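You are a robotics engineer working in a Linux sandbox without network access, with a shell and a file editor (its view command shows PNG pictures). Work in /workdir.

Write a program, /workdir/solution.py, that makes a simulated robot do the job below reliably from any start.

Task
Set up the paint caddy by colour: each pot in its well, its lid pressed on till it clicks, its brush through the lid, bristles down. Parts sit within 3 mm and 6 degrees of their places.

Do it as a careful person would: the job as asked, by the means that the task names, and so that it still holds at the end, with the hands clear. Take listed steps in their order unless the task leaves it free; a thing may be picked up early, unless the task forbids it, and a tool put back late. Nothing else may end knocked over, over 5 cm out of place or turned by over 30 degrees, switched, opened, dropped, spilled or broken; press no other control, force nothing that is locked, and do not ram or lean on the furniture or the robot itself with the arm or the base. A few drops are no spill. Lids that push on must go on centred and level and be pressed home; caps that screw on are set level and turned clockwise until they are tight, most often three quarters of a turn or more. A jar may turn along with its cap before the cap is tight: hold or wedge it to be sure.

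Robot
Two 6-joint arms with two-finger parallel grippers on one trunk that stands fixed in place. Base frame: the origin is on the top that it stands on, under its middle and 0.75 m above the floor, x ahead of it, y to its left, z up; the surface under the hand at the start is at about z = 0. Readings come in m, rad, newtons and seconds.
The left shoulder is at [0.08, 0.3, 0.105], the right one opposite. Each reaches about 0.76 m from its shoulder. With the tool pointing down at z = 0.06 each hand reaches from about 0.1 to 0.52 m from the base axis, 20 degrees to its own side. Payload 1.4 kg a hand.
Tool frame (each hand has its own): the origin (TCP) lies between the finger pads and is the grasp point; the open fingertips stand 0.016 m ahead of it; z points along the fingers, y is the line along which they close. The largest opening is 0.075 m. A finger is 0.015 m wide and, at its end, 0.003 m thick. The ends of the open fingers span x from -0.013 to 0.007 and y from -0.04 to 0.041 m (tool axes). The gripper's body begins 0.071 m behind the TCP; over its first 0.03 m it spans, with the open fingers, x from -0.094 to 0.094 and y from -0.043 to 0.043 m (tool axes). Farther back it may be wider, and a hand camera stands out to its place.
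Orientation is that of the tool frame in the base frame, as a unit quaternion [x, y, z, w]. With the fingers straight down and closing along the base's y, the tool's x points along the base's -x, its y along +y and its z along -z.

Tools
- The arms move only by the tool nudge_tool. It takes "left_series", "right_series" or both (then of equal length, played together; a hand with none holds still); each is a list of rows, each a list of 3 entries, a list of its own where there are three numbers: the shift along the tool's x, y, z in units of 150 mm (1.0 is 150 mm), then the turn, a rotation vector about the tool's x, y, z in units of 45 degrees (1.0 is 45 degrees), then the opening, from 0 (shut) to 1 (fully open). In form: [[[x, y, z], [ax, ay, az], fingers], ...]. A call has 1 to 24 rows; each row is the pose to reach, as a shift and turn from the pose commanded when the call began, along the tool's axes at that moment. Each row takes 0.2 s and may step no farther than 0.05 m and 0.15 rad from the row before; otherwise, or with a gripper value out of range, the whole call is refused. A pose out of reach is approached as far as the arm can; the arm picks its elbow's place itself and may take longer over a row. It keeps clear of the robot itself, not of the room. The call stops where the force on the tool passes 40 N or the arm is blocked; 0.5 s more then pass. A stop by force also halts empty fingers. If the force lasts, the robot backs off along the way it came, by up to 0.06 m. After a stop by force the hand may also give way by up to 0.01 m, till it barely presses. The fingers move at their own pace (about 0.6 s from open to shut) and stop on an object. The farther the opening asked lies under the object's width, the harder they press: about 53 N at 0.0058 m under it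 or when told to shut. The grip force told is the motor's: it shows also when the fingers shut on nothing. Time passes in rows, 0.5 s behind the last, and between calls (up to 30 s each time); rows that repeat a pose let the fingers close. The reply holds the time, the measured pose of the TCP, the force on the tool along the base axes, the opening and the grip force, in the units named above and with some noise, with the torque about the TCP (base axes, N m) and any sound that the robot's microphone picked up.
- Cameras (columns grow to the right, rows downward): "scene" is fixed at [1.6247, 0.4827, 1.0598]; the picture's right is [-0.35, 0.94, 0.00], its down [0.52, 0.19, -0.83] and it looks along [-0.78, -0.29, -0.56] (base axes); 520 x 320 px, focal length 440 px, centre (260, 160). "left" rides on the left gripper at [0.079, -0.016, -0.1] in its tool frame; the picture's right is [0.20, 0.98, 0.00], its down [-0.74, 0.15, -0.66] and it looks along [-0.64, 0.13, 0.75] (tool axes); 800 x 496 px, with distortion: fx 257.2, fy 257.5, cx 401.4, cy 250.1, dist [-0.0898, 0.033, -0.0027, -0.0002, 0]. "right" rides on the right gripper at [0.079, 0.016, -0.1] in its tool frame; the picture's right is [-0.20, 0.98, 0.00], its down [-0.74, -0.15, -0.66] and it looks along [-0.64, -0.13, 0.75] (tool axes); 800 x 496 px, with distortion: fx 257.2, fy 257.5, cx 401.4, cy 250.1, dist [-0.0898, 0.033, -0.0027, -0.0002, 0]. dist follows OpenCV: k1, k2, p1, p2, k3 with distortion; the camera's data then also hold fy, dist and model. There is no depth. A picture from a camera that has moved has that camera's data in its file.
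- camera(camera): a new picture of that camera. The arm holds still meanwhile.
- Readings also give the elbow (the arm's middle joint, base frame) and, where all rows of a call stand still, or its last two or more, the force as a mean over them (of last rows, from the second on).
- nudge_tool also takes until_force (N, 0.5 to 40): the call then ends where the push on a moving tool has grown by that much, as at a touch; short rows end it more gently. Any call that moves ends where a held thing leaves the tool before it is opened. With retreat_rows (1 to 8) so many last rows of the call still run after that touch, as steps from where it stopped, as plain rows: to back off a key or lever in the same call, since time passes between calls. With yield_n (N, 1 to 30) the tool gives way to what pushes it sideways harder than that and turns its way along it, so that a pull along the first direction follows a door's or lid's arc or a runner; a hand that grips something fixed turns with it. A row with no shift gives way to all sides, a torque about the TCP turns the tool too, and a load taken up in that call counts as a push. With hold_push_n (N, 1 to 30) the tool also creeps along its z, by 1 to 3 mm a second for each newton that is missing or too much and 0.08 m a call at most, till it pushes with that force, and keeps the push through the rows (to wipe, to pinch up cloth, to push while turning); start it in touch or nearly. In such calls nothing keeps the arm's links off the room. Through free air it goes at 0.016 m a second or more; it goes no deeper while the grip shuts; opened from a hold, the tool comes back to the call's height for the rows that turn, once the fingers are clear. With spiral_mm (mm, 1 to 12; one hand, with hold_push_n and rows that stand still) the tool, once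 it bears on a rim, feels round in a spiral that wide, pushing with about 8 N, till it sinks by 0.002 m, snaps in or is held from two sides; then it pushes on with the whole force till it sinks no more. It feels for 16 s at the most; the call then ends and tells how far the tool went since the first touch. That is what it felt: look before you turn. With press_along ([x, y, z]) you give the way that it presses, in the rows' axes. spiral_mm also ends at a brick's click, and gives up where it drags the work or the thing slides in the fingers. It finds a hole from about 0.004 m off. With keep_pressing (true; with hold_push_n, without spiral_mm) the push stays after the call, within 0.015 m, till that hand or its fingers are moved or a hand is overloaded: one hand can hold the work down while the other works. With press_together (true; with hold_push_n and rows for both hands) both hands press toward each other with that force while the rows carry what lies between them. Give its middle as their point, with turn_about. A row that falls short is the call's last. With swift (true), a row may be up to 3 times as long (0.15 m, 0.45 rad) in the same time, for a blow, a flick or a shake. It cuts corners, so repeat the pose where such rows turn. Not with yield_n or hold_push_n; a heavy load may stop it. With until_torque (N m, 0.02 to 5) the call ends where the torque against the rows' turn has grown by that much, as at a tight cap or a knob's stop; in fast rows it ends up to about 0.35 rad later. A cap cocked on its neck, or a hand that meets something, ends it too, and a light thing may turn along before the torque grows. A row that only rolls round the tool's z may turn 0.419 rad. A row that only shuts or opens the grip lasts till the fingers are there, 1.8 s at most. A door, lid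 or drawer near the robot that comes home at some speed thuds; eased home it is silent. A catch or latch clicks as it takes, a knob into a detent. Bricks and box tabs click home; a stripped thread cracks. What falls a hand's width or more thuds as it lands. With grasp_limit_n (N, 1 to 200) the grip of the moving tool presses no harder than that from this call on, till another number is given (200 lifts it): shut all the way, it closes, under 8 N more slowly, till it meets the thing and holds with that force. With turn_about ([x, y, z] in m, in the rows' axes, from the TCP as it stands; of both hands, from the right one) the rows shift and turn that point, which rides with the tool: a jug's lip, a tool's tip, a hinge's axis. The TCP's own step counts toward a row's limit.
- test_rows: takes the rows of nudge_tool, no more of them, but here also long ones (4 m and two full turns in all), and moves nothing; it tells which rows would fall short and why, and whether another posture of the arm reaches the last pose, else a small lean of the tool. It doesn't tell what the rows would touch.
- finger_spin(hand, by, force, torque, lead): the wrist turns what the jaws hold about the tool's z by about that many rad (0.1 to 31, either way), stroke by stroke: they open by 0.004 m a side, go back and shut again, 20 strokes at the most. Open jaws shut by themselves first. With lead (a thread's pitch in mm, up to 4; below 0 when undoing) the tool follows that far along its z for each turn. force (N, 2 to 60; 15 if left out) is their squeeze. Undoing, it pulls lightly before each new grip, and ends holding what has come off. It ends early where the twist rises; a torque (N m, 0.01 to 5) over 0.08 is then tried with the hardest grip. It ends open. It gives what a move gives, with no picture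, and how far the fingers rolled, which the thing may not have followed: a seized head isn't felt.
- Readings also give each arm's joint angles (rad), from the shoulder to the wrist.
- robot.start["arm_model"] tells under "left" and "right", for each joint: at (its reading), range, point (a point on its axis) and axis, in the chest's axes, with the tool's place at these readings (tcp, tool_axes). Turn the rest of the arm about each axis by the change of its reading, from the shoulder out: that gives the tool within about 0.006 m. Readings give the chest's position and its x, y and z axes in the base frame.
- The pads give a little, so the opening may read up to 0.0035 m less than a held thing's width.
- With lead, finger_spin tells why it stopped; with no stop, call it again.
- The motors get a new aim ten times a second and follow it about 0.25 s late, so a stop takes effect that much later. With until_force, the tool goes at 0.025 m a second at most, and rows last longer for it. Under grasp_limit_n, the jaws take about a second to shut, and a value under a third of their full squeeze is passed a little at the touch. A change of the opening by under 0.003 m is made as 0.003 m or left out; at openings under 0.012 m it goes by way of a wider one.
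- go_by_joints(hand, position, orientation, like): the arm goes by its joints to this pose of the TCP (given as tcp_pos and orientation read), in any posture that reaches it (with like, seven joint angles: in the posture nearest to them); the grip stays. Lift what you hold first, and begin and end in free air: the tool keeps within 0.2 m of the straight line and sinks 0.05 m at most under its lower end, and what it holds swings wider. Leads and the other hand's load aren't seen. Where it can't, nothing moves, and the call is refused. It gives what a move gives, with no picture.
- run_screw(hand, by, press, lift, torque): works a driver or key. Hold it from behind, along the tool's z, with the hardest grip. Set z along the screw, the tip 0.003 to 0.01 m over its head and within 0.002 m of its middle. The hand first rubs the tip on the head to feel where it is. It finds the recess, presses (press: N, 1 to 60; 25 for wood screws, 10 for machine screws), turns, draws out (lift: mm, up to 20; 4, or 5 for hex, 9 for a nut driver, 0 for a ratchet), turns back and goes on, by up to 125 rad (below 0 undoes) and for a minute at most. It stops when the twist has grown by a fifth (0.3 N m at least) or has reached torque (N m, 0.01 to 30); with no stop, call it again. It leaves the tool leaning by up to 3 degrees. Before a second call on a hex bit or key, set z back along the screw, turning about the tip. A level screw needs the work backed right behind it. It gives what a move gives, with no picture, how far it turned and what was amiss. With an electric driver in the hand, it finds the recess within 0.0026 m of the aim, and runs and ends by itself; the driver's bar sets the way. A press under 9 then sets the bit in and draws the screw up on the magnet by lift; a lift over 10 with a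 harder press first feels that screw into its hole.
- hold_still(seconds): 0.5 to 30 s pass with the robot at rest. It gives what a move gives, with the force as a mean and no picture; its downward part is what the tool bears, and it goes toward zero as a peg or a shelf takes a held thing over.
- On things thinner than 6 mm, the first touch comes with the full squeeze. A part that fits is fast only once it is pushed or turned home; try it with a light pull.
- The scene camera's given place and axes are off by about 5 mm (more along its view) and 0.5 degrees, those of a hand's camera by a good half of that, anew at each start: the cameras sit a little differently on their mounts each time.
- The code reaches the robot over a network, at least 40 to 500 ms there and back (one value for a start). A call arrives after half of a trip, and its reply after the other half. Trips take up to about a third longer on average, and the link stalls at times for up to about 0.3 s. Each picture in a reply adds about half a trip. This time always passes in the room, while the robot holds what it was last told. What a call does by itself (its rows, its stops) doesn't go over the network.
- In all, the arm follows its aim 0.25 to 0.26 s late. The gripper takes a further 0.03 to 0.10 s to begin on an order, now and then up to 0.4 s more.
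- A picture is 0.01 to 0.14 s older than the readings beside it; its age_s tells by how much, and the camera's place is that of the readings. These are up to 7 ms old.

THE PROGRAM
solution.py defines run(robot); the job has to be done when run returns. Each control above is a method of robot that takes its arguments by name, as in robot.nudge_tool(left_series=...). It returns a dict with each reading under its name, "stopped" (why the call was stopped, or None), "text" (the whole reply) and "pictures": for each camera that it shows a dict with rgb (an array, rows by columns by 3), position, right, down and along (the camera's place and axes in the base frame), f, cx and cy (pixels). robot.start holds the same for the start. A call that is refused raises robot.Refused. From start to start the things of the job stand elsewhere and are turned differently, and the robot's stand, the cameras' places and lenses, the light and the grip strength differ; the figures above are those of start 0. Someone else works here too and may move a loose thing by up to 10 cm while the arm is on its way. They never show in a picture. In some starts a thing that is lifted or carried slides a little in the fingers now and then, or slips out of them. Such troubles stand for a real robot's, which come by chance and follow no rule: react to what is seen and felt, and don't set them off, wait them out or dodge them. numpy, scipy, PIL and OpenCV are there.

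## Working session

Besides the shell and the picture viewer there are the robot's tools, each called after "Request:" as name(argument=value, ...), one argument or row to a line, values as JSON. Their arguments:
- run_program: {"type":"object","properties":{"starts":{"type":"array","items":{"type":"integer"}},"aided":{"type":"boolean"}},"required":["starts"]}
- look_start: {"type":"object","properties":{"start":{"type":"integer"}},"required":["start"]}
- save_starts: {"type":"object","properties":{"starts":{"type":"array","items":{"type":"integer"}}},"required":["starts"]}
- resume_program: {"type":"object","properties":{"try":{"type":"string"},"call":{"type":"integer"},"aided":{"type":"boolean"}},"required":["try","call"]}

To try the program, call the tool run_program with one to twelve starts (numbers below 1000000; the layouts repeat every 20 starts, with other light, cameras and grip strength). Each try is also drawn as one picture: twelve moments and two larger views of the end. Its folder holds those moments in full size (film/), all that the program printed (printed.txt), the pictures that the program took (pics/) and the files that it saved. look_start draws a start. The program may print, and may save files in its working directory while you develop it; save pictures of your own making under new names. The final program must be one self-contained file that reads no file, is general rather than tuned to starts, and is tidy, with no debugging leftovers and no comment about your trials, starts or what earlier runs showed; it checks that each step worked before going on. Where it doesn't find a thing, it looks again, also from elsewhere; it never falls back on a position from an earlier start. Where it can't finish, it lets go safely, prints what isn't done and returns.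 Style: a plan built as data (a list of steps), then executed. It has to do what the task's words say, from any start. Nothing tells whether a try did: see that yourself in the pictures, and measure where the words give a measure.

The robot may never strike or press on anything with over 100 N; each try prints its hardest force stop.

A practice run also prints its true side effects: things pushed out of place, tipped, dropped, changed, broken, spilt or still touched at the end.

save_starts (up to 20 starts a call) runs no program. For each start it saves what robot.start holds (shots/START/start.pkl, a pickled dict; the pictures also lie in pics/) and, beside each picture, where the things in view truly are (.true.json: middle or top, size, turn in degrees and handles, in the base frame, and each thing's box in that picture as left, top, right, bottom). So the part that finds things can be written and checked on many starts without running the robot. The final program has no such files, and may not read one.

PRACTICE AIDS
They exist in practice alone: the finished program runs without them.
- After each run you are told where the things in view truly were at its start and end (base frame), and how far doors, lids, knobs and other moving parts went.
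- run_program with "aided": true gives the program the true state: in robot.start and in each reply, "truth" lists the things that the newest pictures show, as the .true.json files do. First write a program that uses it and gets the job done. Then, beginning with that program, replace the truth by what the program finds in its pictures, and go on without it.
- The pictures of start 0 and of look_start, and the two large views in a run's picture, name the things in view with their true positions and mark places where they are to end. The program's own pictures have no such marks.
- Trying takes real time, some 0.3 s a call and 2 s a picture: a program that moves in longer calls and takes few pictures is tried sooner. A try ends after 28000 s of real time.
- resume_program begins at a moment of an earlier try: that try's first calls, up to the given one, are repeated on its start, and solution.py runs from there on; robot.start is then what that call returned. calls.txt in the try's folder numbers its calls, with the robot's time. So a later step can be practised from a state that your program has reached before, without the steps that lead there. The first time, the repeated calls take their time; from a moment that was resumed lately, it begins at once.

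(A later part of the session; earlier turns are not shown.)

```bash
cd /workdir && cat src/b_vision.py src/c2_table.py
```

```text
# ---------------------------------------------------------------- seeing

def camera_pose(picture):
    axes = np.transpose([picture["right"], picture["down"], picture["along"]])
    return pose(picture["position"], Rotation.from_matrix(axes).as_matrix())


def colour_labels(image):
    hue, strength, light = cv2.split(cv2.cvtColor(cv2.GaussianBlur(image, (0, 0), 0.7) / 255, cv2.COLOR_RGB2HSV))
    hue = np.where(hue > 330, hue - 360, hue)
    orange = ((hue < 26) & (strength > 0.33)) | ((hue < 33) & (strength > 0.68) & (light > 0.85))
    yellow = (hue > 38) & (hue < 75) & (strength > np.where(hue > 46, 0.33, 0.55))
    tests = [(hue < 9) & (strength > 0.3), (hue > 10) & orange, yellow,
             (hue > 95) & (hue < 165) & (strength > 0.2), (hue > 200) & (hue < 240) & (strength > 0.25),
             (hue > 248) & (hue < 305) & (strength > 0.18)]
    return np.select([test & (light > 0.04) for test in tests], range(6), PLAIN).astype(np.uint8)


class Fit:
    """The motion that brings a model onto the picture, its covariance, and how well the model then matches."""

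    def __init__(self, motion, doubt, matched, visible, total):
        self.motion, self.doubt, self.matched = motion, doubt, matched
        self.support = matched / max(visible, 1)
        self.coverage = visible / max(total, 1)

    def good(self, support=0.7, coverage=0.35):
        return self.support >= support and self.coverage >= coverage and self.matched >= 20


class View:
    """A picture from a hand camera; eye is the camera's pose."""

    def __init__(self, picture, eye):
        rgb = picture["rgb"].astype(np.float32)
        rows, columns = rgb.shape[:2]
        gripper = rgb[int(0.81 * rows):int(0.95 * rows), int(0.4 * columns):int(0.6 * columns)]
        grey = gripper.mean((0, 1)) * (0.96, 1, 0.975)
        self.image = rgb * (grey[1] / grey).astype(np.float32)
        self.labels = colour_labels(self.image)
        self.glare = cv2.GaussianBlur(rgb, (0, 0), 0.7).max(2) > 240  # overexposed: it may be of any colour
        self.labels[:2] = self.labels[-2:] = self.labels[:, :2] = self.labels[:, -2:] = BLIND
        self.focal = np.array([picture["f"], picture.get("fy", picture["f"])])
        self.centre = np.array([picture["cx"], picture["cy"]])
        self.distortion = picture.get("dist", np.zeros(5))
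        self.eye, self.anchored = eye, False

    def pixels(self, points, eye=None):
        eye = self.eye if eye is None else eye
        local = (points - eye[:3, 3]) @ eye[:3, :3]
        flat = np.clip(local[..., :2] / np.maximum(local[..., 2:], 1e-6), -4, 4)
        flat[local[..., 2] < 0.01] = 4
        x, y = flat[..., 0], flat[..., 1]
        k1, k2, p1, p2, k3 = self.distortion
        r = x * x + y * y
        skew = np.stack([2 * p1 * x * y + p2 * (r + 2 * x * x), p1 * (r + 2 * y * y) + 2 * p2 * x * y], -1)
        return (flat * (1 + r * (k1 + r * (k2 + r * k3)))[..., None] + skew) * self.focal + self.centre

    def label_at(self, pixels):
        """The pixels' labels, and whether they glare."""
        at = np.clip(np.rint(pixels), 0, np.array(self.labels.shape[::-1]) - 1).astype(int)
        labels = self.labels[at[..., 1], at[..., 0]]
        return labels, self.glare[at[..., 1], at[..., 0]] & (labels != BLIND)

    def cover_fingers(self, mount, opening):
        for hull in FINGER_HULLS:
            pair = [(hull + [0, opening / 2, 0]) * [1, side, 1] for side in (-1, 1)]
            for corners in pair if opening > 0.02 else [np.vstack(pair)]:  # a narrow gap lies in deep shade
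                shape = cv2.convexHull(np.rint(self.pixels(corners, mount)).astype(np.int32))
                cv2.fillConvexPoly(self.labels, shape, BLIND)
                cv2.polylines(self.labels, [shape], True, BLIND, 3)
        self.labels[int(0.75 * len(self.labels)):] = BLIND

    def edges(self, pixels, normals, colours, window):
        """How far along each normal the colour ends, whether it does, and whether that can be told."""
        offsets = np.arange(-window - 2, window + 2.01, 0.5)
        line = (pixels[:, None] + offsets[:, None] * normals[:, None]).astype(np.float32)
        values = cv2.remap(self.image, line[..., 0], line[..., 1], cv2.INTER_LINEAR)
        labels, glare = self.label_at(line)
        own = labels == colours[:, None]
        hue = unit((values * own[..., None]).sum(1, keepdims=True))
        values = values - 0.7 * hue * dot(values, hue)[..., None]  # shading counts less than a change of colour
        slope = np.linalg.norm(values[:, 6:-2] - values[:, 2:-6], axis=2)
        ends = (own | glare)[:, :-8] & ~own[:, 8:] & (labels[:, 8:] != BLIND)
        score = slope * ends * np.where(glare[:, 8:], 0.15, 1)
        rows, best = np.arange(len(pixels)), np.clip(score.argmax(1), 2, slope.shape[1] - 3)
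        best += np.stack([slope[rows, best + k] for k in (-1, 0, 1)]).argmax(0) - 1
        before, peak, after = (slope[rows, best + k] for k in (-1, 0, 1))
        fine = np.clip((after - before) / (2 * np.maximum(2 * peak - before - after, 1e-6)), -1, 1)
        inside, outside = len(offsets) // 2 - 5, len(offsets) // 2 + 5
        telling = (own | (labels == PLAIN) & ~glare)[:, inside] & (~own & (labels != BLIND))[:, outside]
        return offsets[4:-4][best] + 0.5 * fine, score.max(1) > 2, telling

    def align(self, things, pivot, spread, solids, windows=(10, 5, 3, 3), above=-1.0):
        """Fit the outlines of rigidly joined things, which may turn and shift by about spread in the frame pivot."""
        axes = block_diag(pivot[:3, :3], pivot[:3, :3], 1)
        values, prior = np.zeros(7), axes @ np.diag(np.r_[spread, SWELL] ** -2.0) @ axes.T
        step, swell = values[:6], values[6:]
        about, eye = pose(pivot[:3, 3]), self.eye[:3, 3]
        for window in windows:
            motion = moved(about, step) @ inverse(about)
            parts = [outline(t.kind, (motion @ t.frame)[None], eye, 64) for t in things]
            points, outward = (np.concatenate([part[k][part[2]] for part in parts]) for k in (0, 1))
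            colours = np.concatenate([np.full(p[2].sum(), COLOURS.index(t.colour)) for p, t in zip(parts, things)])
            points = carry(inverse(motion), points)
            total = (points[:, 2] > above).sum()
            keep = ~solids.hide(eye, points) & (points[:, 2] > above)
            points, outward, colours = points[keep], outward[keep], colours[keep]
            if len(points) < 8:
                return Fit(np.eye(4), np.eye(6), 0, 0, 1)
            now = carry(motion, points)
            start, tangent = self.pixels(now), unit(np.cross(outward, now - eye))
            normals = unit(self.pixels(now + 1e-4 * tangent) - start)[:, ::-1] * (1, -1)
            normals *= np.sign(dot(normals, self.pixels(now + 1e-4 * outward) - start))[:, None]
            offsets, found, telling = self.edges(start, normals, colours, window)
            for _ in range(4):
                now = carry(moved(about, step) @ inverse(about), points)
                here = self.pixels(now)
                miss = offsets - dot(here - start, normals) - swell
                slope = np.stack([dot(self.pixels(now + e) - here, normals) for e in 1e-5 * np.eye(3)], 1) / 1e-5
                jacobian = np.c_[np.cross(now - pivot[:3, 3] - step[3:], slope), slope, np.ones(len(now))]
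                weight = found / (1 + (miss / (0.2 * window)) ** 2)
                information = jacobian.T @ (jacobian * weight[:, None])
                values += np.linalg.solve(information + prior, jacobian.T @ (weight * miss) - prior @ values)
        matched = found & (np.abs(miss) < 1.2)
        self.drawn = getattr(self, "drawn", []) + [(here, matched, telling | matched)]  # dbg
        self.swell = swell[0]  # dbg
        doubt = np.linalg.inv(information + prior)[:6, :6]
        return Fit(moved(about, step) @ inverse(about), doubt, matched.sum(), (telling | matched).sum(), total)

    def votes(self, kind, colour, frames, above=-1.0):
        """For each frame, from -1 to 1, how well the colour's pixels agree with the thing being there."""
        points, outward, valid = outline(kind, frames, self.eye[:3, 3], 16)
        valid = valid & (points[..., 2] > above)
        (inside, glare), (outside, _) = (self.label_at(self.pixels(points + d * outward)) for d in (-0.003, 0.003))
        own = COLOURS.index(colour)
        agree = (inside == own) & (outside != own) & (outside != BLIND)
        return ((agree & valid).sum(1) - ((inside == PLAIN) & ~glare & valid).sum(1)) / np.maximum(valid.sum(1), 1)

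    def ring_grids(self):
        """Sets of six discs, one of each colour, that lie as the wells do; the likeliest first."""
        cell = 0.004
        grid = spots(cell, CADDY_TOP)
        labels = self.label_at(self.pixels(grid))[0]
        radius = np.hypot(*np.mgrid[-14:15, -14:15]) * cell
        disc, rim = radius < 0.032, (radius > 0.042) & (radius < 0.054)
        kernel = (disc / disc.sum() - rim / rim.sum()).astype(np.float32)
        discs = []
        for own in range(6):
            match = cv2.filter2D((labels == own).astype(np.float32), -1, kernel, borderType=cv2.BORDER_CONSTANT)
            for _ in range(3):
                _, best, _, (column, row) = cv2.minMaxLoc(match)
                if best > 0.5:
                    discs.append((own, grid[row, column]))
                cv2.circle(match, (column, row), 12, 0, -1)
        grids = []
        for (_, a), (_, b), (_, c) in itertools.permutations(discs, 3):
            along, across = b - a, c - a
            lengths = np.linalg.norm([along, across], axis=1)
            if np.abs(lengths - WELL_PITCH).max() > 0.028 or np.cross(across, along)[2] < 0.85 * lengths.prod():
                continue
            wanted = np.array([a + i * across + j * along for i in range(2) for j in range(3)])
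            misses = np.linalg.norm(wanted[:, None] - np.array([d[1] for d in discs]), axis=2)
            chosen = [discs[k] for k in misses.argmin(1)]
            if misses.min(1).max() < 0.028 and len({d[0] for d in chosen}) == 6:
                grids.append((misses.min(1).sum(), chosen))
        return [chosen for _, chosen in sorted(grids, key=lambda g: g[0])]


def finger_mount(views, mount, opening):
    """The camera's pose on the hand, shifted till the fingers' edges lie where the pictures show them."""
    share = np.linspace(0.08, 0.92, 12)[:, None]
    points = np.concatenate([(a + share * (b - a) + [0, opening / 2, 0]) * [1, side, 1]
                             for side in (-1, 1) for a, b in FINGER_EDGES])
    runs = np.diff(views[0].pixels(points, mount).reshape(6, 12, 2)[:, ::11], axis=1)
    normals = np.repeat(unit(runs[:, 0, ::-1] * (1, -1)), 12, axis=0)
    images = [cv2.GaussianBlur(np.log(view.image + 20), (0, 0), 1.0) for view in views]
    best = np.zeros(3)
    for reach, fine in (((8, 8, 16), 1.0), ((1, 1, 2), 0.25)):
        steps = np.meshgrid(*(np.arange(-r, r + 0.01, fine * r / reach[0]) for r in reach))
        shifts = best + np.stack(steps, -1).reshape(-1, 3) / 1000 @ mount[:3, :3].T
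        at = views[0].pixels(points - shifts[:, None], mount)
        score = 0
        for image in images:
            sides = [(at + d * normals).astype(np.float32) for d in (-1, 1)]
            one, other = (cv2.remap(image, s[..., 0], s[..., 1], cv2.INTER_LINEAR) for s in sides)
            score = score + np.sqrt(np.linalg.norm(one - other, axis=2)).mean(1)
        best = shifts[np.argmax(score)]
    return pose(best) @ mount


# ---------------------------------------------------------------- the table

class Table:
    """What is known of the caddy and the parts, and how pictures add to it."""

    def __init__(self):
        self.caddy, self.layout, self.sleeves = None, None, {}
        self.parts = {(kind, colour): Thing(kind, colour) for kind in KINDS for colour in COLOURS}

    def rings(self, caddy, layout=None):
        return [Thing("ring", colour, caddy @ pose(well)) for colour, well in zip(layout or self.layout, WELLS)]

    def landmarks(self):
        return self.rings(self.caddy) + [t for t in self.parts.values() if t.kind == "lid" and self.home(t)]

    def seat(self, thing):
        """Where the foot of a part belongs: between the middles of its well and of the part beneath."""
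        middles = [carry(self.caddy, WELLS)[self.layout.index(thing.colour)]]
        middles += [t.middle for t in self.beneath(thing)[-1:] if self.home(t)]
        return np.r_[np.mean(middles, axis=0)[:2], SEAT[thing.kind]]

    def home(self, thing):
        if not thing.sure or (thing.kind == "lid" and not thing.clicked):
            return False
        ends = np.outer([0, thing.height], UP)
        tolerance = 0.0032 if thing.kind == "brush" and thing.placings < 3 else 0.005
        return distance(carry(thing.frame, ends), self.seat(thing) + ends).max() < tolerance and lean(thing.frame) < 3.5

    def beneath(self, thing):
        """The parts that have to be home before this one."""
        return [self.parts[kind, thing.colour] for kind in KINDS[:KINDS.index(thing.kind)]]

    def solids(self, thing=None, sleeves=True):
        """All that may be in the way of handling or seeing a part."""
        if self.caddy is None:
            return Solids([POLE])
        others = [t for t in self.parts.values() if t.frame is not None and t is not thing]
        alike = [t for t in others + self.rings(self.caddy) if thing and t.colour == thing.colour]
        others = [t for t in others if t not in alike] + list(self.sleeves.values()) * sleeves
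        fixed = [POLE, (raised(self.caddy, -CADDY_HALF[2]), CADDY_HALF, False)]
        return Solids(fixed + [t.solid() for t in others], [t.solid() for t in alike])

    def spot_caddy(self, view):
        """The caddy's pose as the picture has it, found from nothing but the rings' colours.

        Lids may lie beside it as if they were a row of wells, so each ring has to match.
        """
        for discs in view.ring_grids()[:8]:
            layout, centres = [COLOURS[d[0]] for d in discs], np.array([d[1] for d in discs])
            if self.layout not in (None, layout):
                continue
            across = centres[3:].mean(0) - centres[:3].mean(0)
            frame = pose(centres.mean(0), turn(UP * np.arctan2(across[1], across[0])))

            def misses(step):
                wells = carry(moved(frame, step), WELLS)
                return np.r_[np.ravel(view.pixels(wells) - view.pixels(centres)), 3 * step / LOOSE]

            frame = moved(frame, least_squares(misses, np.zeros(6), x_scale=LOOSE).x)
            fit = view.align(self.rings(frame, layout), frame, LOOSE, Solids([POLE]))
            frame = fit.motion @ frame
            each = [view.align([ring], frame, SLACK, Solids([POLE]), (3,)) for ring in self.rings(frame, layout)]
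            dbg("spot", layout, desc(frame), fit, each)
            if fit.good(0.85, 0.6) and lean(frame) < 10 and all(ring.good(0.3, 0.3) for ring in each):
                self.layout = layout
                return frame
        return None

    def sight(self, arm, joints, view, guess):
        """Note where the picture has the caddy, as evidence of the arm's errors."""
        marks = self.landmarks() if guess is self.caddy else self.rings(guess)
        fit = view.align(marks, guess, LOOSE / 5, self.solids() if guess is self.caddy else Solids([POLE]))
        dbg("sight", arm.name, fit, "off", mm(step_to(fit.motion @ guess, guess)))
        if not fit.good(0.7, 0.0):
            return False
        noise = fit.doubt + np.diag(SLACK ** 2)
        arm.sightings.append((joints, view.eye, fit.motion @ guess, np.linalg.cholesky(np.linalg.inv(noise)).T))
        return True

    def calibrate(self, arms):
        """Fit the errors of the arms and the caddy's place to all sightings."""
        def caddy(values):
            return pose((*values[:2], CADDY_TOP), turn(UP * values[2]))

        def misses(values):
            return np.concatenate([arm.misses(errors, caddy(values))
                                   for arm, errors in zip(arms, np.split(values[3:], len(arms)))])

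        start = np.r_[self.caddy[:2, 3], np.arctan2(self.caddy[1, 0], self.caddy[0, 0])]
        values = least_squares(misses, np.concatenate([start] + [arm.errors for arm in arms]), x_scale=0.01).x
        self.caddy = caddy(values)
        for arm, errors in zip(arms, np.split(values[3:], len(arms))):
            arm.errors = errors

    def anchor(self, arm, view):
        """Correct the arm's idea of its own pose by the rings and lids in view."""
        view.anchored = self.sight(arm, arm.joints, view, self.caddy)
        if view.anchored:
            arm.errors = least_squares(arm.misses, arm.errors, args=(self.caddy,), x_scale=0.01, loss="soft_l1").x
            view.eye = arm.here @ arm.mount
            arm.offset = inverse(view.align(self.landmarks(), arm.here, SLACK, self.solids(), (3, 3)).motion)
            view.eye = arm.here @ arm.mount

    def showing(self, kind, frame):
        """The shape that a part shows where it is, and the height below which it can't be seen."""
        if kind == "lid" or lean(frame) > 30:
            return kind, -1.0
        if self.on_caddy(frame[:3, 3]):
            return kind, MOUTH[kind] + 0.004
        return "stub" if kind == "brush" else kind, -1.0

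    def on_caddy(self, points, margin=0.0):
        local = (points - self.caddy[:3, 3]) @ self.caddy[:3, :3]
        return (np.abs(local[..., :2]) < np.add(CADDY_HALF[:2], margin)).all(-1)

    def match(self, view, thing, frame, spread, windows=(10, 5, 3, 3)):
        """The part's pose in the picture, from a guess at it, and the fit."""
        pivot = pose(frame[:3, 3] + frame[:3, 2] * min(thing.height / 2, WAIST))
        shape, above = self.showing(thing.kind, frame)
        fit = view.align([Thing(shape, thing.colour, frame)], pivot, spread, self.solids(thing), windows, above)
        return fit.motion @ frame, fit

    def settle(self, view, thing, frame):
        """Like match, for a part that sits in its place."""
        return self.match(view, thing, frame, SEATED[thing.kind], (6, 4, 3, 3))

    def votes(self, view, thing, frames):
        shape, above = self.showing(thing.kind, frames[0])
        return view.votes(shape, thing.colour, frames, above)

    def locate(self, view, thing, guess):
        """Like match, but a part is taken to be in its place or upright on the mat unless it plainly isn't."""
        seat = self.seat(thing)
        if thing.kind == "brush" and lean(guess) < 30:
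            if not self.on_caddy(guess[:3, 3]):
                return self.match(view, thing, pose((*guess[:2, 3], MAT)), SLEEVED, (16, 10, 5, 3, 3))
            leaning = pose(seat + UP * WAIST) @ pose(rotation=turn(LEANS)) @ pose(-UP * WAIST)
            frames = [pose(seat), *leaning[self.votes(view, thing, leaning).argsort()[-3:]]]
            return max((self.settle(view, thing, frame) for frame in frames), key=lambda match: match[1].matched)
        if thing.clicked or distance(guess[:3, 3], seat) < 0.01:
            return self.settle(view, thing, pose(seat))
        frame, fit = self.match(view, thing, guess, FREE)
        foot = Thing(thing.kind, frame=frame if fit.good() else guess).middle * (1, 1, 0) + MAT * UP
        upright, check = self.match(view, thing, pose(foot), STANDING, (8, 4, 3))
        if fit.good(0.8) and (fit.matched > 1.12 * check.matched or not check.good()):
            return frame, fit
        return upright, check

    def search(self, views, thing, around, reach):
        """The pose of a part that stands on the mat within reach of a place, or None."""
        feet = spots(0.004, MAT).reshape(-1, 3)
        feet = feet[(distance(feet[:, :2], around[:2]) < reach) & ~self.on_caddy(feet, thing.radius - 0.006)]
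        probes = [(0, 0, 0.11)] if thing.kind == "brush" else [(x, 0, thing.height / 2) for x in (-0.012, 0.012)]
        own, others = COLOURS.index(thing.colour), self.solids(thing, sleeves=False)
        likely = np.array([distance(feet, view.eye[:3, 3]) < SIGHT for view in views])
        for view, hits in zip(views, likely):
            labels, glare = view.label_at(view.pixels(feet[hits, None] + probes))
            hits[hits] = (labels == own).any(1) & ((labels == own) | glare).all(1)
            hits[hits] = ~others.hide(view.eye[:3, 3], feet[hits] + np.mean(probes, axis=0))
        some = likely.any(0)
        some[some] = others.distance(feet[some] + UP * thing.height / 2) > thing.radius / 2
        if not some.any():
            return None
        frames, likely = pose(feet[some]), likely[:, some]
        votes = np.zeros(likely.shape)
        for view, hits, row in zip(views, likely, votes):
            if hits.any():
                row[hits] = self.votes(view, thing, frames[hits])
        score = votes.sum(0)
        for _ in range(3):
            best = score.argmax()
            foot = frames[best, :3, 3]
            if score[best] < 0.3:
                break
            worth = [votes[k, best] / distance(view.eye[:3, 3], foot) for k, view in enumerate(views)]
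            frame, fit = self.locate(views[np.argmax(worth)], thing, frames[best])
            dbg("search", thing, mm(foot), votes[:, best], "->", desc(frame), fit)
            if fit.good(0.75 if score[best] < 1.5 else 0.6, 0.6):
                return frame
            score[distance(frames[:, :3, 3], foot) < 0.02] = -np.inf
        return None

    def recheck(self, view, thing, guess):
        """Whether the picture shows the part about where it is guessed to be; one that is plainly gone is forgotten."""
        if self.on_caddy(guess[:3, 3]) and not view.anchored:
            return False
        frame, fit = self.locate(view, thing, guess)
        if self.on_caddy(guess[:3, 3]): dbg("check", thing, desc(pose(-self.seat(thing)) @ frame), fit)  # dbg
        if fit.good(0.6, 0.4):
            self.record(thing, frame)
            return True
        if fit.coverage > 0.5 and fit.support < 0.4 and not thing.clicked:
            if thing.frame is not None: dbg("GONE", thing, fit)  # dbg
            thing.forget()
        return False

    def verify(self, view, thing):
        """Whether a part is still home, as far as the picture can tell."""
        if view.anchored and self.home(thing):
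            fit = self.settle(view, thing, pose(self.seat(thing)))[1]
            dbg("verify", thing, fit)
            if fit.coverage > 0.5 and fit.support < 0.35:
                thing.forget()
        return self.home(thing)

    def track(self, view, around):
        """Check the loose parts near a place against the picture and seek the lost ones; gives those that it shows."""
        loose = [t for t in self.parts.values() if not self.home(t)]
        loose = [t for t in loose if t.kind != "brush" or not t.sure or distance(t.middle, around) < 0.02]
        seen = []
        for thing in loose:
            guess = thing.frame
            if guess is None and thing.last_seen is not None and self.on_caddy(thing.last_seen):
                guess = pose(self.seat(thing))
            if guess is not None and distance(guess[:2, 3], around[:2]) < NEAR and self.recheck(view, thing, guess):
                seen.append(thing)
        for thing in loose:
            if thing not in seen and not thing.clicked:
                frame = self.search([view], thing, around, NEAR if thing.sure else np.inf)
                if frame is not None:
                    self.record(thing, frame)
                    seen.append(thing)
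        return seen

    def record(self, thing, frame, sure=True):
        if thing.last_seen is not None and sure and distance(Thing(thing.kind, frame=frame).middle, thing.last_seen) > 0.008: dbg("MOVED", thing, mm(thing.last_seen), "->", desc(frame))  # dbg
        thing.frame = standing(frame[:3, 3], frame[:3, 2])
        thing.last_seen, thing.sure = thing.middle, sure
        if sure and thing.kind == "brush" and lean(frame) < 6 and not self.on_caddy(thing.middle):
            self.sleeves[thing.colour] = Thing("sleeve", frame=pose((*thing.middle[:2], MAT)))

    def measure_load(self, arm, view):
        """Measure how the held part sits in the fingers; gives whether that worked."""
        def match(frame):
            fit = view.align([Thing(thing.kind, thing.colour, frame)], pose(pinch[:3, 3], frame[:3, :3]),
                             spread, self.solids(thing), windows)
            dbg("load", thing, fit, "swell %.2f" % getattr(view, "swell", 0), "slip", mm(step_to(inverse(pinch) @ fit.motion @ frame @ inverse(arm.in_hand) @ pose(PINCH), np.eye(4))))
            return fit.motion @ frame, fit

        thing, pinch = arm.held, arm.here @ pose(PINCH)
        spread = STEADY if thing.kind == "brush" and not arm.jolted else PINCHED
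        windows = (20, 10, 5, 3, 3) if thing.kind == "brush" else (10, 5, 3, 3)
        frame, fit = match(arm.here @ arm.in_hand)
        if not fit.good(0.75, 0.25):
            slips = np.array([(0, a, 0, x, 0, z) for a in np.arange(-0.9, 0.91, 0.06)
                              for x in np.arange(-12, 13, 3) / 1000 for z in np.arange(-12, 25, 3) / 1000])
            frames = pinch @ moved(np.eye(4), slips) @ pose(-PINCH) @ arm.in_hand
            slid, check = match(frames[view.votes(thing.kind, thing.colour, frames).argmax()])
            if check.good(0.6, 0.25) and check.matched > 1.3 * fit.matched:
                frame, fit = slid, check
        if not fit.good(0.5, 0.25):
            return False
        thing.frame, arm.in_hand = frame, inverse(arm.here) @ frame
        return True
```

```bash
cd /workdir && cat src/c_arm.py; cat dev/build.py; cat dev/t_err.py
```

```text
# ---------------------------------------------------------------- the arms

class Arm:
    """One arm: its kinematics, what has been learnt of its errors, and its moves.

    The robot reads and is commanded in poses that are off by some degrees; true(joints) is the corrected pose.
    """

    JOINTS = [0, 1, 3, 4, 5, 6]
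    TRAVEL = np.array([0.4, 0.35, 0.25, 0.2, 0.2, 0.1])  # metres that a radian of each joint counts for
    STIFFNESS = np.array([80, 80, 80, 40, 10, 10])  # N m a radian
    # Joint offsets, sag of three joints, turn and shift of the tool, shift of the base.
    ERROR_SPREAD = np.array([0.02] + [0.04] * 5 + [0.05] * 3 + [0.01] * 3 + [0.003] * 3 + [0.002] * 3)

    def __init__(self, robot, name):
        self.robot, self.name = robot, name
        model, chest = robot.start["arm_model"][name], np.array(robot.start["chest position"])
        self.zero, self.limits, self.points, axes = (
            np.array(model[key], float)[self.JOINTS] for key in ("at", "range", "point", "axis"))
        self.points, self.axes = self.points + chest, unit(axes)
        self.tool = pose(model["tcp"] + chest, Rotation.from_matrix(np.transpose(model["tool_axes"])).as_matrix())
        wrist = self.points[5] + self.axes[5] * dot(self.points[4] - self.points[5], self.axes[5])
        self.wrist = carry(inverse(self.tool), wrist[None])
        self.links = np.linalg.norm(np.diff(np.vstack([self.points[1:4], wrist]), axis=0), axis=1)
        self.angles_at_zero = self.angles(self.tool)
        self.signs = np.sign(np.diag(self.angles(self.chain(self.zero + 0.01 * np.eye(6))[0]) - self.angles_at_zero))
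        self.side = np.sign(self.points[0, 1])
        self.foot = Solids([POLE, (pose(self.points[0] * (1, 1, 0) - (0.028, 0, 0)), FOOT_HALF, False)])
        self.errors, self.offset, self.sightings = np.zeros(len(self.ERROR_SPREAD)), np.eye(4), []
        self.held, self.in_hand, self.jolted = None, None, False
        self.grip, self.clicks = FULL_OPENING, 0
        self.note(robot.start)
        self.command, self.shunned = self.reading, np.empty((0, 6))
        self.mount = self.given_mount = inverse(self.reading) @ camera_pose(robot.start["pictures"][name])

    def chain(self, joints):
        """The tool's pose and the joints' places."""
        frame, places = np.eye(4), []
        for k, (point, axis) in enumerate(zip(self.points, self.axes)):
            spin = turn(np.multiply.outer(joints[..., k] - self.zero[k], axis))
            frame = frame @ pose(point - spin @ point, spin)
            places.append(carry(frame, point[None])[..., 0, :])
        return frame @ self.tool, np.stack(places, -2)

    def angles(self, frames):
        """The joints' angles but for their zeros and signs; NaN out of reach."""
        wrist = carry(frames, self.wrist)[..., 0, :] - self.points[0]
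        heading = np.arctan2(wrist[..., 1], wrist[..., 0])
        axes = turn(np.multiply.outer(-heading, UP)) @ frames[..., :3, :3]
        pitch = np.arctan2(axes[..., 0, 2], -axes[..., 2, 2]) - np.pi / 2
        shoulder = self.points[1] - self.points[0]
        out = np.hypot(wrist[..., 0], wrist[..., 1]) - np.hypot(*shoulder[:2]) - self.links[2] * np.cos(pitch)
        up = wrist[..., 2] - shoulder[2] - self.links[2] * np.sin(pitch)
        upper, fore = self.links[:2]
        cosine = (out ** 2 + up ** 2 - upper ** 2 - fore ** 2) / (2 * upper * fore)
        bend = np.arccos(np.where(np.abs(cosine) < 1, cosine, np.nan))
        rise = np.arctan2(up, out) + np.arctan2(fore * np.sin(bend), upper + fore * np.cos(bend))
        hinge = np.stack([np.sin(pitch), 0 * pitch, -np.cos(pitch)], -1)
        roll = np.arctan2(dot(hinge, axes[..., 1]), dot(hinge, axes[..., 0]))
        return np.stack([heading, rise, bend, pitch - rise + bend, np.arcsin(axes[..., 1, 2]), roll], -1)

    def joints_for(self, readings):
        return self.zero + self.signs * (self.angles(readings) - self.angles_at_zero)

    def modelled(self, joints, errors):
        tool, places = self.chain(joints)
        middle = (tool[..., None, :3, 3] + places[..., 3:4, :]) / 2
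        lever = np.linalg.norm(middle[..., :2] - self.points[0, :2], axis=-1) - np.linalg.norm(
            places[..., 1:4, :2] - self.points[0, :2], axis=-1)
        joints = joints + errors[:6]
        joints[..., 1:4] += errors[6:9] * lever
        return pose(errors[15:]) @ self.chain(joints)[0] @ pose(errors[12:15], turn(errors[9:12]))

    def misses(self, errors, caddy):
        """How badly these errors explain the sightings of the caddy."""
        joints, eyes, seen, weights = (np.array(part) for part in zip(*self.sightings))
        expected = eyes @ inverse(self.modelled(joints, errors) @ self.mount) @ caddy
        return np.r_[np.ravel(weights @ step_to(expected, seen)[..., None]), errors / self.ERROR_SPREAD]

    def true(self, joints):
        return self.offset @ self.modelled(joints, self.errors)

    def solve(self, goals, margin=0.1):
        """The joints that truly bring the tool to the goals, and whether they keep clear of their limits."""
        readings, lost = goals, False
        for _ in range(4):
            joints = self.joints_for(readings)
            lost = np.isnan(joints).any(-1)
            joints = np.where(lost[..., None], self.zero, joints)
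            better = readings @ inverse(self.true(joints)) @ goals
            readings = np.where(lost[..., None, None], readings, better)
        room = np.minimum(joints - self.limits[:, 0], self.limits[:, 1] - joints).min(-1)
        return joints, ~lost & (room > margin) & (self.bend(joints) > 0.15 + 2 * margin)

    def bend(self, joints):
        """How far the elbow is from straight."""
        return (joints[..., 2] - self.zero[2]) * self.signs[2] + self.angles_at_zero[2]

    def balls(self, opening):
        """Balls (x, y, z, radius) that fill the hand."""
        boom = np.linspace((-0.01, 0, -0.11), self.mount[:3, 3] + (0.003, 0, -0.003), 7)
        fingers = [(FINGER_BALLS + [0, opening / 2, 0, 0]) * [1, side, 1, 1] for side in (-1, 1)]
        return np.vstack([*fingers, BODY_BALLS, np.c_[boom, [0.009] * 6 + [0.018]]])

    def leeway(self, joints, opening):
        """How far the hand is from what the robot reckons to be its own body, for each row of joints."""
        (tool, places), balls = self.chain(joints), self.balls(opening)
        hand, upper_arm = carry(tool, balls[:, :3]), np.linspace(places[:, 1], places[:, 2], 7, axis=1)
        own = distance(hand[:, :, None], upper_arm[:, None]).min(2) - 0.048
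        return (np.minimum(own, self.foot.distance(hand) - 0.004) - balls[:, 3]).min(1)

    def clearance(self, joints, opening, solids, floor, loaded=True):
        """The least distance of the arm and its load from the solids, the floor and the robot, for each row."""
        balls = self.balls(opening)
        if self.held and loaded:
            load = self.held.balls()
            balls = np.vstack([balls, np.c_[carry(self.in_hand, load[:, :3]), load[:, 3]]])
        hand, places = carry(self.true(joints), balls[:, :3]), self.chain(joints + self.errors[:6])[1]
        links = np.hstack([np.linspace(places[:, k], places[:, k + 1], 7, axis=1) for k in (1, 2)] + [places[:, 4:5]])
        near = np.minimum(solids.distance(hand), hand[..., 2] - floor) - balls[:, 3]
        return np.min([near.min(1), solids.distance(links).min(1) - 0.038, self.leeway(joints, opening)], axis=0)

    def note(self, reply):
        rotation = Rotation.from_quat(reply[f"{self.name}_orientation"]).as_matrix()
        self.posture = np.array(reply[f"{self.name}_joint angles"])
        self.read(pose(reply[f"{self.name}_tcp_pos"], rotation))
        self.opening = reply[f"{self.name}_finger_gap"]
        self.force = np.array(reply[f"{self.name}_ft_force"])
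        self.clicks += any(sound in str(reply.get("heard")) for sound in ("snap", "click"))

    def read(self, reading):
        self.reading, self.joints = reading, self.joints_for(reading)
        if np.isnan(self.joints).any():
            self.joints = self.posture[self.JOINTS]

    def picture(self):
        picture = self.robot.camera(camera=self.name)["pictures"][self.name]
        self.read(camera_pose(picture) @ inverse(self.given_mount))
        self.offset = np.eye(4)
        return View(picture, self.here @ self.mount)

    def holding(self):
        dbg("gap %.1f" % mm(self.opening))
        return -0.006 < self.opening - 2 * self.held.radius < 0.003

    @property
    def here(self):
        return self.true(self.joints)

    def take_up(self):
        """Make the robot's command a known one: at the start, and after a stop."""
        self.command = raised(self.reading, 0.004)
        orientation = Rotation.from_matrix(self.command[:3, :3]).as_quat()
        with suppress(self.robot.Refused):
            self.note(self.robot.go_by_joints(hand=self.name, position=self.command[:3, 3].tolist(),
                                              orientation=orientation.tolist(), like=self.posture.tolist()))

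    def play(self, commands):
        """Go through poses in the robot's own terms."""
        while len(commands):
            part, commands = np.array(commands[:24]), commands[24:]
            steps = step_to(inverse(self.command) @ part, np.eye(4))
            rows = [[(s[3:] / 0.15).tolist(), (s[:3] / (np.pi / 4)).tolist(), self.grip / FULL_OPENING] for s in steps]
            reply = self.robot.nudge_tool(**{f"{self.name}_series": rows})
            self.note(reply)
            self.command = part[-1]
            if reply["stopped"] or "out of reach" in reply["text"]:
                self.take_up()
                raise Trouble(f"the {self.name} arm was stopped: {reply['stopped'] or 'out of reach'}")

    def aim(self, command, pace=0.015):
        """Move the command in a straight line."""
        step = step_to(command, self.command)
        count = int(np.ceil(max(np.linalg.norm(step[3:]) / pace, np.linalg.norm(step[:3]) / 0.08, 1e-9)))
        self.play(moved(self.command, np.outer(np.arange(1, count + 1) / count, step)))

    def joints_at(self, goal):
        joints, reachable = self.solve(goal, margin=0.0)
        if not reachable:
            raise Trouble(f"the {self.name} arm can't reach")
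        return joints

    def glide(self, goal):
        """Move straight to a true pose, give or take the lag of the joints."""
        self.aim(self.chain(self.joints_at(goal))[0])

    def levers(self, joints, point):
        """How a point of the hand moves with each joint."""
        places = carry(self.true(joints[..., None, :] + 1e-4 * np.eye(7, 6)), point[None])[..., 0, :]
        return (places[..., :6, :] - places[..., 6:, :]) / 1e-4

    def creep(self, goal, point=UP * 0, aside=(0, 0)):
        """Take a short step to a true pose, keeping the lag of the joints so that it cancels.

        On the way a point of the hand is shifted aside, without the shoulder, which sticks the most.
        """
        step = self.joints_at(goal) - self.joints
        step[[0, 2, 3]] += np.linalg.solve(self.levers(self.joints, point)[[0, 2, 3]].T, (*aside, 0))
        lag = self.joints_for(self.command) - self.joints
        lag[(lag * step < 0) & (np.abs(step) > (0.001, 0.004, 0.004, 0.004, 0.004, 0.004))] = 0
        self.aim(self.chain(self.joints + lag + step)[0], pace=0.012)

    def pressing(self, joints, point, force):
        """The aims of the springy joints that push a point of the hand straight down with this force."""
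        return joints - force * self.levers(joints, point)[..., 2] / self.STIFFNESS

    def press(self, point, force):
        self.aim(self.chain(self.pressing(self.joints, point, force))[0], pace=0.006)

    def follow(self, route):
        """Go through the joint angles of a route, easing in and out at each of them."""
        commands = []
        for start, end in zip(route, route[1:]):
            poses = self.chain(np.linspace(start, end, 21))[0]
            steps = step_to(poses[1:], poses[:-1])
            need = max(np.linalg.norm(steps[:, 3:], axis=1).max() / 0.026,
                       np.linalg.norm(steps[:, :3], axis=1).max() / 0.08)
            share = np.linspace(0, 1, int(20 * need) + 3)[1:]
            share = share - 0.5 * np.sin(2 * np.pi * share) / (2 * np.pi)
            commands += list(self.chain(start + np.outer(share, end - start))[0])
        self.play(commands + commands[-1:])

        self.grip = opening
        try:
            self.play([self.command])
        except Trouble:
            self.play([self.command])  # from where it has stopped

    def postures(self, azimuths, radii, heights, turns, tilts):
        """The reachable ones of all such postures; angles are in degrees and count toward the other arm."""
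        mixes = itertools.product(azimuths, radii, heights, turns, tilts)
        azimuth, radius, height, swing, tilt = np.transpose(list(mixes))
        azimuth, yaw = -self.side * np.radians([azimuth, azimuth + swing])
        places = np.c_[self.points[0, :2] + radius[:, None] * np.c_[np.cos(azimuth), np.sin(azimuth)], height]
        joints, reachable = self.solve(pose(places, pointing(yaw, np.radians(tilt))))
        return joints[reachable]

    def sees(self, joints, points):
        """Which of the points lie in the clear part of the picture, for each row of joints."""
        local = carry(inverse(self.true(joints) @ self.mount), points)
        x, y = local[..., 0] / local[..., 2], local[..., 1] / local[..., 2]
        ahead = (local[..., 2] > 0) & (np.linalg.norm(local, axis=-1) < SIGHT)
        return ahead & (np.abs(x) < 1.1) & (y > -0.8) & (y < -0.15)

    def rate(self, tools, lift, opening, solids, force):
        """The cost of working and pressing at each of the tool poses, coming from and leaving to lift above it."""
        joints, reachable = self.solve(backed(tools[..., None, :, :], np.linspace(0, lift, 4)))
        reachable = reachable.all(-1)
        costs, joints = np.full(reachable.shape, np.inf), joints[reachable]
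        if len(joints):
            room = self.clearance(joints.reshape(-1, 6), opening, solids, MAT - 0.012, False).reshape(-1, 4).min(1)
            pressed = self.pressing(joints[:, 0], PINCH, force)
            room = np.minimum(room, self.leeway(pressed, opening) + 0.004)
            joints = np.hstack([joints, pressed[:, None]])
            wrist = joints[:, 0, 4:] - self.limits[4:].mean(1)
            end = np.minimum(joints - self.limits[:, 0], self.limits[:, 1] - joints).min((1, 2))
            bend = self.bend(joints).min(1)
            strain = dot(wrist, wrist * (2.0, 0.4)) + 0.05 / np.maximum(end, 1e-3) + 0.3 / bend ** 2
            strain += 3 * (distance(joints[:, :1], self.shunned) < 0.3).sum(1)
            costs[reachable] = np.where(room > 0.004, 0.04 / np.clip(room, 0.004, 0.02) + strain, np.inf)
        return costs

    def route(self, goal, solids, floor):
        """Joint angles to go through on a clear way to the goal."""
        def room(joints):
            return self.clearance(joints, max(self.opening, self.grip), solids, floor)

        def clear(a, b):
            length = distance(*self.true(np.array([a, b]))[:, :3, 3]) + 0.1 * np.abs(b - a).max()
            joints = np.linspace(a, b, int(length / 0.014) + 3)
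            from_ends = distance(self.true(joints)[:, None, :3, 3], self.true(ends)[:, :3, 3])
            return (room(joints) > np.minimum((at_ends + 0.15 * from_ends).min(1), 0.018)).all()

        ends = np.array([self.joints, goal])
        at_ends = np.minimum(room(ends), 0.018) - 0.003
        if clear(*ends):
            return ends
        random = np.random.default_rng(0)
        for scatter in (0.15, 0.3, 0.5):
            vias = ends[0] + np.outer(random.uniform(-0.2, 1.2, 500).clip(0, 1), ends[1] - ends[0])
            vias += scatter * random.normal(size=vias.shape) * (0.7, 1, 1, 1, 0.5, 0.5)
            vias = vias[((vias > self.limits[:, 0] + 0.1) & (vias < self.limits[:, 1] - 0.1)).all(1)]
            vias = vias[self.bend(vias) > 0.35]
            nodes = np.vstack([ends, vias[room(vias) > 0.022][:90]])
            costs = distance(nodes[:, None] * self.TRAVEL, nodes * self.TRAVEL) + 0.05
            checked = set()
            for _ in range(250):
                lengths, onward = dijkstra(costs, indices=1, return_predecessors=True)
                if np.isinf(lengths[0]):
                    break
                path = [0]
                while path[-1] != 1:
                    path.append(onward[path[-1]])
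                for a, b in zip(path, path[1:]):
                    if (a, b) not in checked and not clear(nodes[a], nodes[b]):
                        costs[a, b] = costs[b, a] = 0
                        break
                    checked.add((a, b))
                else:
                    return nodes[path]
        raise Trouble(f"no clear way for the {self.name} arm")
import sys,re
src=''.join(open('/workdir/src/'+f).read() for f in ['a_base.py','b_vision.py','c_arm.py','c2_table.py','d_job.py'])
if 'final' in sys.argv:
    src=''.join(l for l in src.splitlines(True) if not l.rstrip().endswith('# dbg') and not l.lstrip().startswith('dbg('))
else:
    src+=open('/workdir/dev/shim.py').read()
    for a in sys.argv[1:]:
        if a.endswith('.pkl'):
            import base64,zlib
            src+='\nRESUME=%r\n'%base64.b64encode(zlib.compress(open(a,'rb').read())).decode()
        elif a.endswith('.py'): src+='\n'+open(a).read()
        elif '=' in a: src+='\n'+a+'\n'
open('/workdir/solution.py','w').write(src)
exec(open('/workdir/dev/lib.py').read())
RUNS='13_28 13_30 13_32 13_34 13_36 13_37 13_39 12_5 12_9 12_13 12_18 10_1 10_6 10_11 9_0 9_3'.split()
def to_true(T):
    yc=round((T.caddy[1,3]-.025)/.05)*.05+.025; xc=.39 if T.caddy[0,3]>.32 else .26
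    R=np.eye(3) if T.caddy[0,0]>0 else turn(UP*np.pi)
    return pose((xc,yc,CADDY_TOP),R)@inverse(T.caddy)
def err(T,t,frame,arm):
    M=to_true(T); mid=carry(M,Thing(t.kind,frame=frame).middle[None])[0]
    c=[x for x in _STATE['truth'] or [] if t.kind in x['name']]
    if not c: return None
    e=min((x['centre']-mid for x in c),key=np.linalg.norm)
    al=unit(-arm.here[:3,0]*(1,1,0))
    return mm([e@al,e@np.cross(UP,al)*(1 if arm.name=='right' else -1),e[2]]) if np.linalg.norm(e)<.012 else None
def bench(runs,kinds=KINDS,show=False,held=False):
  R={}
  for run in runs:
   for n in range(11,count(run)+1):
    job,arm,eye,last,tr=load(run,n); T=job.table
    if not job.surveyed or (held and not arm.held) or not T.on_caddy(arm.here[:3,3]): continue
    near=[t for t in T.parts.values() if t.kind in kinds and t.frame is not None and t is not arm.held and distance(t.middle[:2],arm.here[:2,3])<.04 and not any(o.kind!=t.kind and o.frame is not None and o.middle[2]>t.middle[2] and distance(o.middle[:2],t.middle[:2])<.01 for o in T.parts.values())]
    if not (arm.held.kind in kinds if arm.held else near): continue
    job,arm,v=state(run,n,True); T=job.table
    def add(k,e,s):
        if e is not None:
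            R.setdefault(k,[]).append(np.r_[e,100*s])
            if show: print(run,n,k,e,'%.2f'%s)
    if arm.held: add('held '+arm.held.kind,err(T,arm.held,arm.here@arm.in_hand,arm),0)
    else:
        for t in near:
            t=T.parts[t.kind,t.colour]; f,fit=T.locate(v,t,t.frame)
            if fit.good(.6): add(('seated ' if T.on_caddy(t.middle) else 'loose ')+t.kind,err(T,t,f,arm),fit.support)
  for k,a in sorted(R.items()): a=np.array(a); print('  ',k,len(a),'true-mine',a.mean(0),'sd',a.std(0),'max %.1f'%np.hypot(a[:,0],a[:,1]).max())
if __name__=='__main__' and len(sys.argv)>1:
    for a in sys.argv[1:]:
        if '=' in a: exec(a)
    bench([a for a in sys.argv[1:] if a[0].isdigit()] or RUNS,[k for k in KINDS if k in sys.argv] or KINDS,show='show' in sys.argv,held='held' in sys.argv)
```

```bash
cd /workdir && export OMP_NUM_THREADS=1 && cat dev/ed.py && (for h in 0.0432 0.0412; do (echo H $h; timeout 500 python3 dev/t_err.py 14_22 14_24 14_27 14_35 14_58 brush held "PROFILES['brush'][0]=(0.0049,$h)") > /tmp/b_$h.txt 2>&1 & done; wait); cat /tmp/b_0.0432.txt /tmp/b_0.0412.txt
```

```text
def sub(f,a,b,n=1):
    s=open(f).read(); assert s.count(a)>=1,(f,a); open(f,'w').write(s.replace(a,b,n))
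def cut(f,a,b,new):
    s=open(f).read(); i=s.index(a); j=s.index(b,i) if b else len(s); open(f,'w').write(s[:i]+new+s[j:])
A,B,C,T,J=['/workdir/src/'+f for f in ['a_base.py','b_vision.py','c_arm.py','c2_table.py','d_job.py']]
H 0.0432
   held brush 77 true-mine [0.5 0.4 1.7 0. ] sd [1.2 0.8 1.5 0. ] max 4.3
H 0.0412
   held brush 79 true-mine [0.1 0.4 0.3 0. ] sd [1.3 0.8 2.  0. ] max 5.0
```

```bash
cd /workdir && export OMP_NUM_THREADS=1 && (for h in 0.0432 0.0417; do (timeout 500 python3 dev/t_err.py 14_22 14_24 14_27 14_35 14_58 brush held show "PROFILES['brush'][0]=(0.0049,$h)") > /tmp/b_$h.txt 2>&1 & done; wait); paste /tmp/b_0.0432.txt /tmp/b_0.0417.txt | sed 's/held brush//g' | awk 'NR%1==0' | cut -c1-110
```

```text
14_22 63  [0.7 0.8 2.3] 0.00	14_22 63  [0.4 0.9 1.2] 0.00
14_22 64  [1. 1. 2.] 0.00	14_22 64  [0.7 1.  0.8] 0.00
14_22 68  [-1.1  1.5  3.1] 0.00	14_22 68  [-1.4  1.5  1.8] 0.00
14_22 69  [-0.3  1.3  3.1] 0.00	14_22 69  [-0.6  1.3  1.9] 0.00
14_22 70  [-0.6  0.5  3.6] 0.00	14_22 73  [-1.   0.3  1.4] 0.00
14_22 73  [-0.7  0.3  2.7] 0.00	14_22 74  [ 0.2 -0.4  0.2] 0.00
14_22 74  [ 0.5 -0.5  1.5] 0.00	14_22 78  [ 1.5 -0.3 -2.8] 0.00
14_22 75  [ 1.  -1.2  0.8] 0.00	14_22 79  [ 2.5 -0.5 -2.2] 0.00
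14_22 78  [ 1.8 -0.3 -1.5] 0.00	14_22 80  [ 0.3 -1.3  0.9] 0.00
14_22 79  [ 2.8 -0.6 -0.9] 0.00	14_22 83  [ 0.9 -0.7 -0.7] 0.00
14_22 80  [ 0.3 -1.3  0.9] 0.00	14_22 84  [ 1.1 -0.6 -0.5] 0.00
14_22 83  [ 1.2 -0.7  0.5] 0.00	14_22 85  [-0.9 -0.7 -6.8] 0.00
14_22 84  [ 1.4 -0.6  0.7] 0.00	14_22 88  [-1.1 -0.3  1. ] 0.00
14_22 88  [-0.8 -0.4  2.2] 0.00	14_22 89  [-1.3 -0.7  0.8] 0.00
14_22 89  [-1.  -0.8  2. ] 0.00	14_24 65  [-0.9  1.1  0.8] 0.00
14_24 65  [-0.6  1.   2. ] 0.00	14_24 66  [-0.7  1.1  1.3] 0.00
14_24 66  [-0.4  1.1  2.6] 0.00	14_24 67  [ 0.2 -0.1  1.9] 0.00
14_24 67  [ 0.2 -0.1  1.9] 0.00	14_24 70  [-1.5  2.3  2.4] 0.00
14_24 70  [-1.3  2.3  3.7] 0.00	14_24 71  [-1.4  0.9  2.1] 0.00
14_24 71  [-1.1  0.9  3.3] 0.00	14_24 72  [-1.8  1.2  4. ] 0.00
14_24 72  [-1.8  1.2  4. ] 0.00	14_24 75  [-0.6  0.   1.2] 0.00
14_24 75  [-0.3 -0.   2.4] 0.00	14_24 76  [-0.1 -1.   1.2] 0.00
14_24 76  [ 0.2 -1.   2.4] 0.00	14_24 77  [ 0.9 -0.5  1.2] 0.00
14_24 77  [ 0.9 -0.5  1.2] 0.00	14_24 80  [ 1.   0.3 -1.5] 0.00
14_24 80  [ 1.2  0.3 -0.2] 0.00	14_24 81  [ 1.1  0.  -1.1] 0.00
14_24 81  [ 1.4 -0.   0.1] 0.00	14_24 82  [ 0.  -0.4  1.9] 0.00
14_24 82  [ 0.  -0.4  1.9] 0.00	14_24 85  [-0.  -0.6 -0.5] 0.00
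14_24 85  [ 0.2 -0.7  0.8] 0.00	14_24 86  [ 0.6 -0.7  0.1] 0.00
14_24 86  [ 0.9 -0.7  1.3] 0.00	14_24 87  [ 0.2 -0.9  0.5] 0.00
14_24 87  [ 0.2 -0.9  0.5] 0.00	14_24 90  [-0.7 -0.9  0.5] 0.00
14_24 90  [-0.4 -1.   1.7] 0.00	14_24 91  [-0.5 -0.4  0.7] 0.00
14_24 91  [-0.2 -0.5  1.9] 0.00	14_27 63  [0.3 1.2 0.1] 0.00
14_27 63  [0.6 1.2 1.3] 0.00	14_27 64  [0.9 0.3 0.5] 0.00
14_27 64  [1.2 0.3 1.6] 0.00	14_27 65  [0.5 0.2 1.6] 0.00
14_27 65  [0.5 0.2 1.6] 0.00	14_27 68  [-1.1  1.1  2. ] 0.00
14_27 68  [-0.8  1.   3.2] 0.00	14_27 69  [-0.5  0.8  2.1] 0.00
14_27 69  [-0.3  0.8  3.3] 0.00	14_27 70  [-0.6  0.8  3.9] 0.00
14_27 70  [-0.7  0.8  3.9] 0.00	14_27 73  [-1.1  1.   1.9] 0.00
14_27 73  [-0.9  1.   3.2] 0.00	14_27 74  [-0.4 -0.2  0.7] 0.00
14_27 74  [-0.1 -0.2  2. ] 0.00	14_27 75  [-0.5 -0.9  2.8] 0.00
14_27 75  [-0.5 -0.9  2.8] 0.00	14_27 78  [-0.4  0.9  3. ] 0.00
14_27 78  [-0.2  0.8  4.2] 0.00	14_27 79  [-0.9  0.9  3. ] 0.00
14_27 79  [-0.6  0.8  4.2] 0.00	14_27 80  [-0.5  0.2  3.8] 0.00
14_27 80  [-0.5  0.2  3.8] 0.00	14_27 83  [-0.2  1.2  2.1] 0.00
14_27 83  [0.1 1.2 3.3] 0.00	14_27 84  [-0.4  0.6  1.5] 0.00
14_27 84  [-0.1  0.5  2.6] 0.00	14_27 85  [-0.4  0.5  2.7] 0.00
14_27 85  [-0.4  0.5  2.7] 0.00	14_27 88  [ 1.9  0.8 -0.4] 0.00
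14_27 88  [2.2 0.8 0.8] 0.00	14_27 89  [2.  0.5 0. ] 0.00
14_27 89  [2.3 0.4 1.2] 0.00	14_27 90  [ 1.7 -0.   0.6] 0.00
14_27 90  [ 1.7 -0.   0.6] 0.00	14_35 65  [ 0.2  0.5 -0.6] 0.00
14_35 65  [0.4 0.4 0.5] 0.00	14_35 66  [-0.2  0.6 -0.6] 0.00
14_35 66  [0.1 0.6 0.6] 0.00	14_35 70  [-1.3  1.3  2.4] 0.00
14_35 70  [-1.   1.3  3.6] 0.00	14_35 71  [-1.2  1.4  1.7] 0.00
14_35 71  [-0.9  1.4  2.9] 0.00	14_35 75  [0.1 1.6 0.3] 0.00
14_35 75  [0.4 1.6 1.5] 0.00	14_35 76  [0.3 1.5 0.6] 0.00
14_35 76  [0.6 1.5 1.8] 0.00	14_35 77  [-0.6  0.6  1.1] 0.00
14_35 77  [-0.6  0.6  1.1] 0.00	14_35 80  [0.2 1.4 1.9] 0.00
14_35 80  [0.5 1.3 3. ] 0.00	14_35 81  [-0.5  0.9  1.3] 0.00
14_35 81  [-0.2  0.9  2.4] 0.00	14_35 82  [0.  0.6 2.8] 0.00
14_35 82  [0.  0.6 2.8] 0.00	14_35 85  [-0.8  1.   1.9] 0.00
14_35 85  [-0.5  1.   3. ] 0.00	14_35 86  [-0.8  0.8  2.5] 0.00
14_35 86  [-0.5  0.7  3.6] 0.00	14_35 90  [0.1 0.7 0.9] 0.00
14_35 90  [0.4 0.7 2.1] 0.00	14_35 91  [0.4 1.2 0.6] 0.00
14_35 91  [0.7 1.2 1.9] 0.00	14_35 92  [-0.2  0.4  1.5] 0.00
14_35 92  [-0.2  0.4  1.5] 0.00	14_58 72  [ 1.7  0.5 -1.3] 0.00
14_58 72  [ 2.   0.4 -0.1] 0.00	14_58 73  [ 2.   0.2 -1.6] 0.00
14_58 73  [ 2.3  0.2 -0.5] 0.00	14_58 77  [ 2.2  0.3 -2.3] 0.00
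14_58 77  [ 2.5  0.3 -1.2] 0.00	14_58 78  [ 1.7  0.4 -2.1] 0.00
14_58 78  [ 2.   0.3 -0.9] 0.00	14_58 82  [ 1.5 -0.5  0.1] 0.00
14_58 82  [ 1.7 -0.6  1.2] 0.00	14_58 83  [ 1.5  0.2 -0.4] 0.00
14_58 83  [1.8 0.2 0.8] 0.00	14_58 87  [ 3.9  1.  -2.6] 0.00
14_58 87  [ 4.2  0.9 -1.4] 0.00	14_58 88  [ 3.8  1.1 -3.1] 0.00
14_58 88  [ 4.1  1.  -2. ] 0.00	14_58 92  [ 1.7  0.7 -0.8] 0.00
14_58 92  [2.  0.7 0.4] 0.00	14_58 93  [ 2.   1.1 -1.8] 0.00
14_58 93  [ 2.2  1.  -0.6] 0.00	14_58 97  [ 1.9 -0.2 -1.5] 0.00
14_58 97  [ 2.1 -0.2 -0.4] 0.00	14_58 98  [ 2.3 -0.2 -1.9] 0.00
14_58 98  [ 2.7 -0.2 -0.8] 0.00	    76 true-mine [0.3 0.4 0.6 0. ] sd [1.2 0.8 1.8 0. ] max 4.0
    77 true-mine [0.5 0.4 1.7 0. ] sd [1.2 0.8 1.5 0. ] max 4.3	
```

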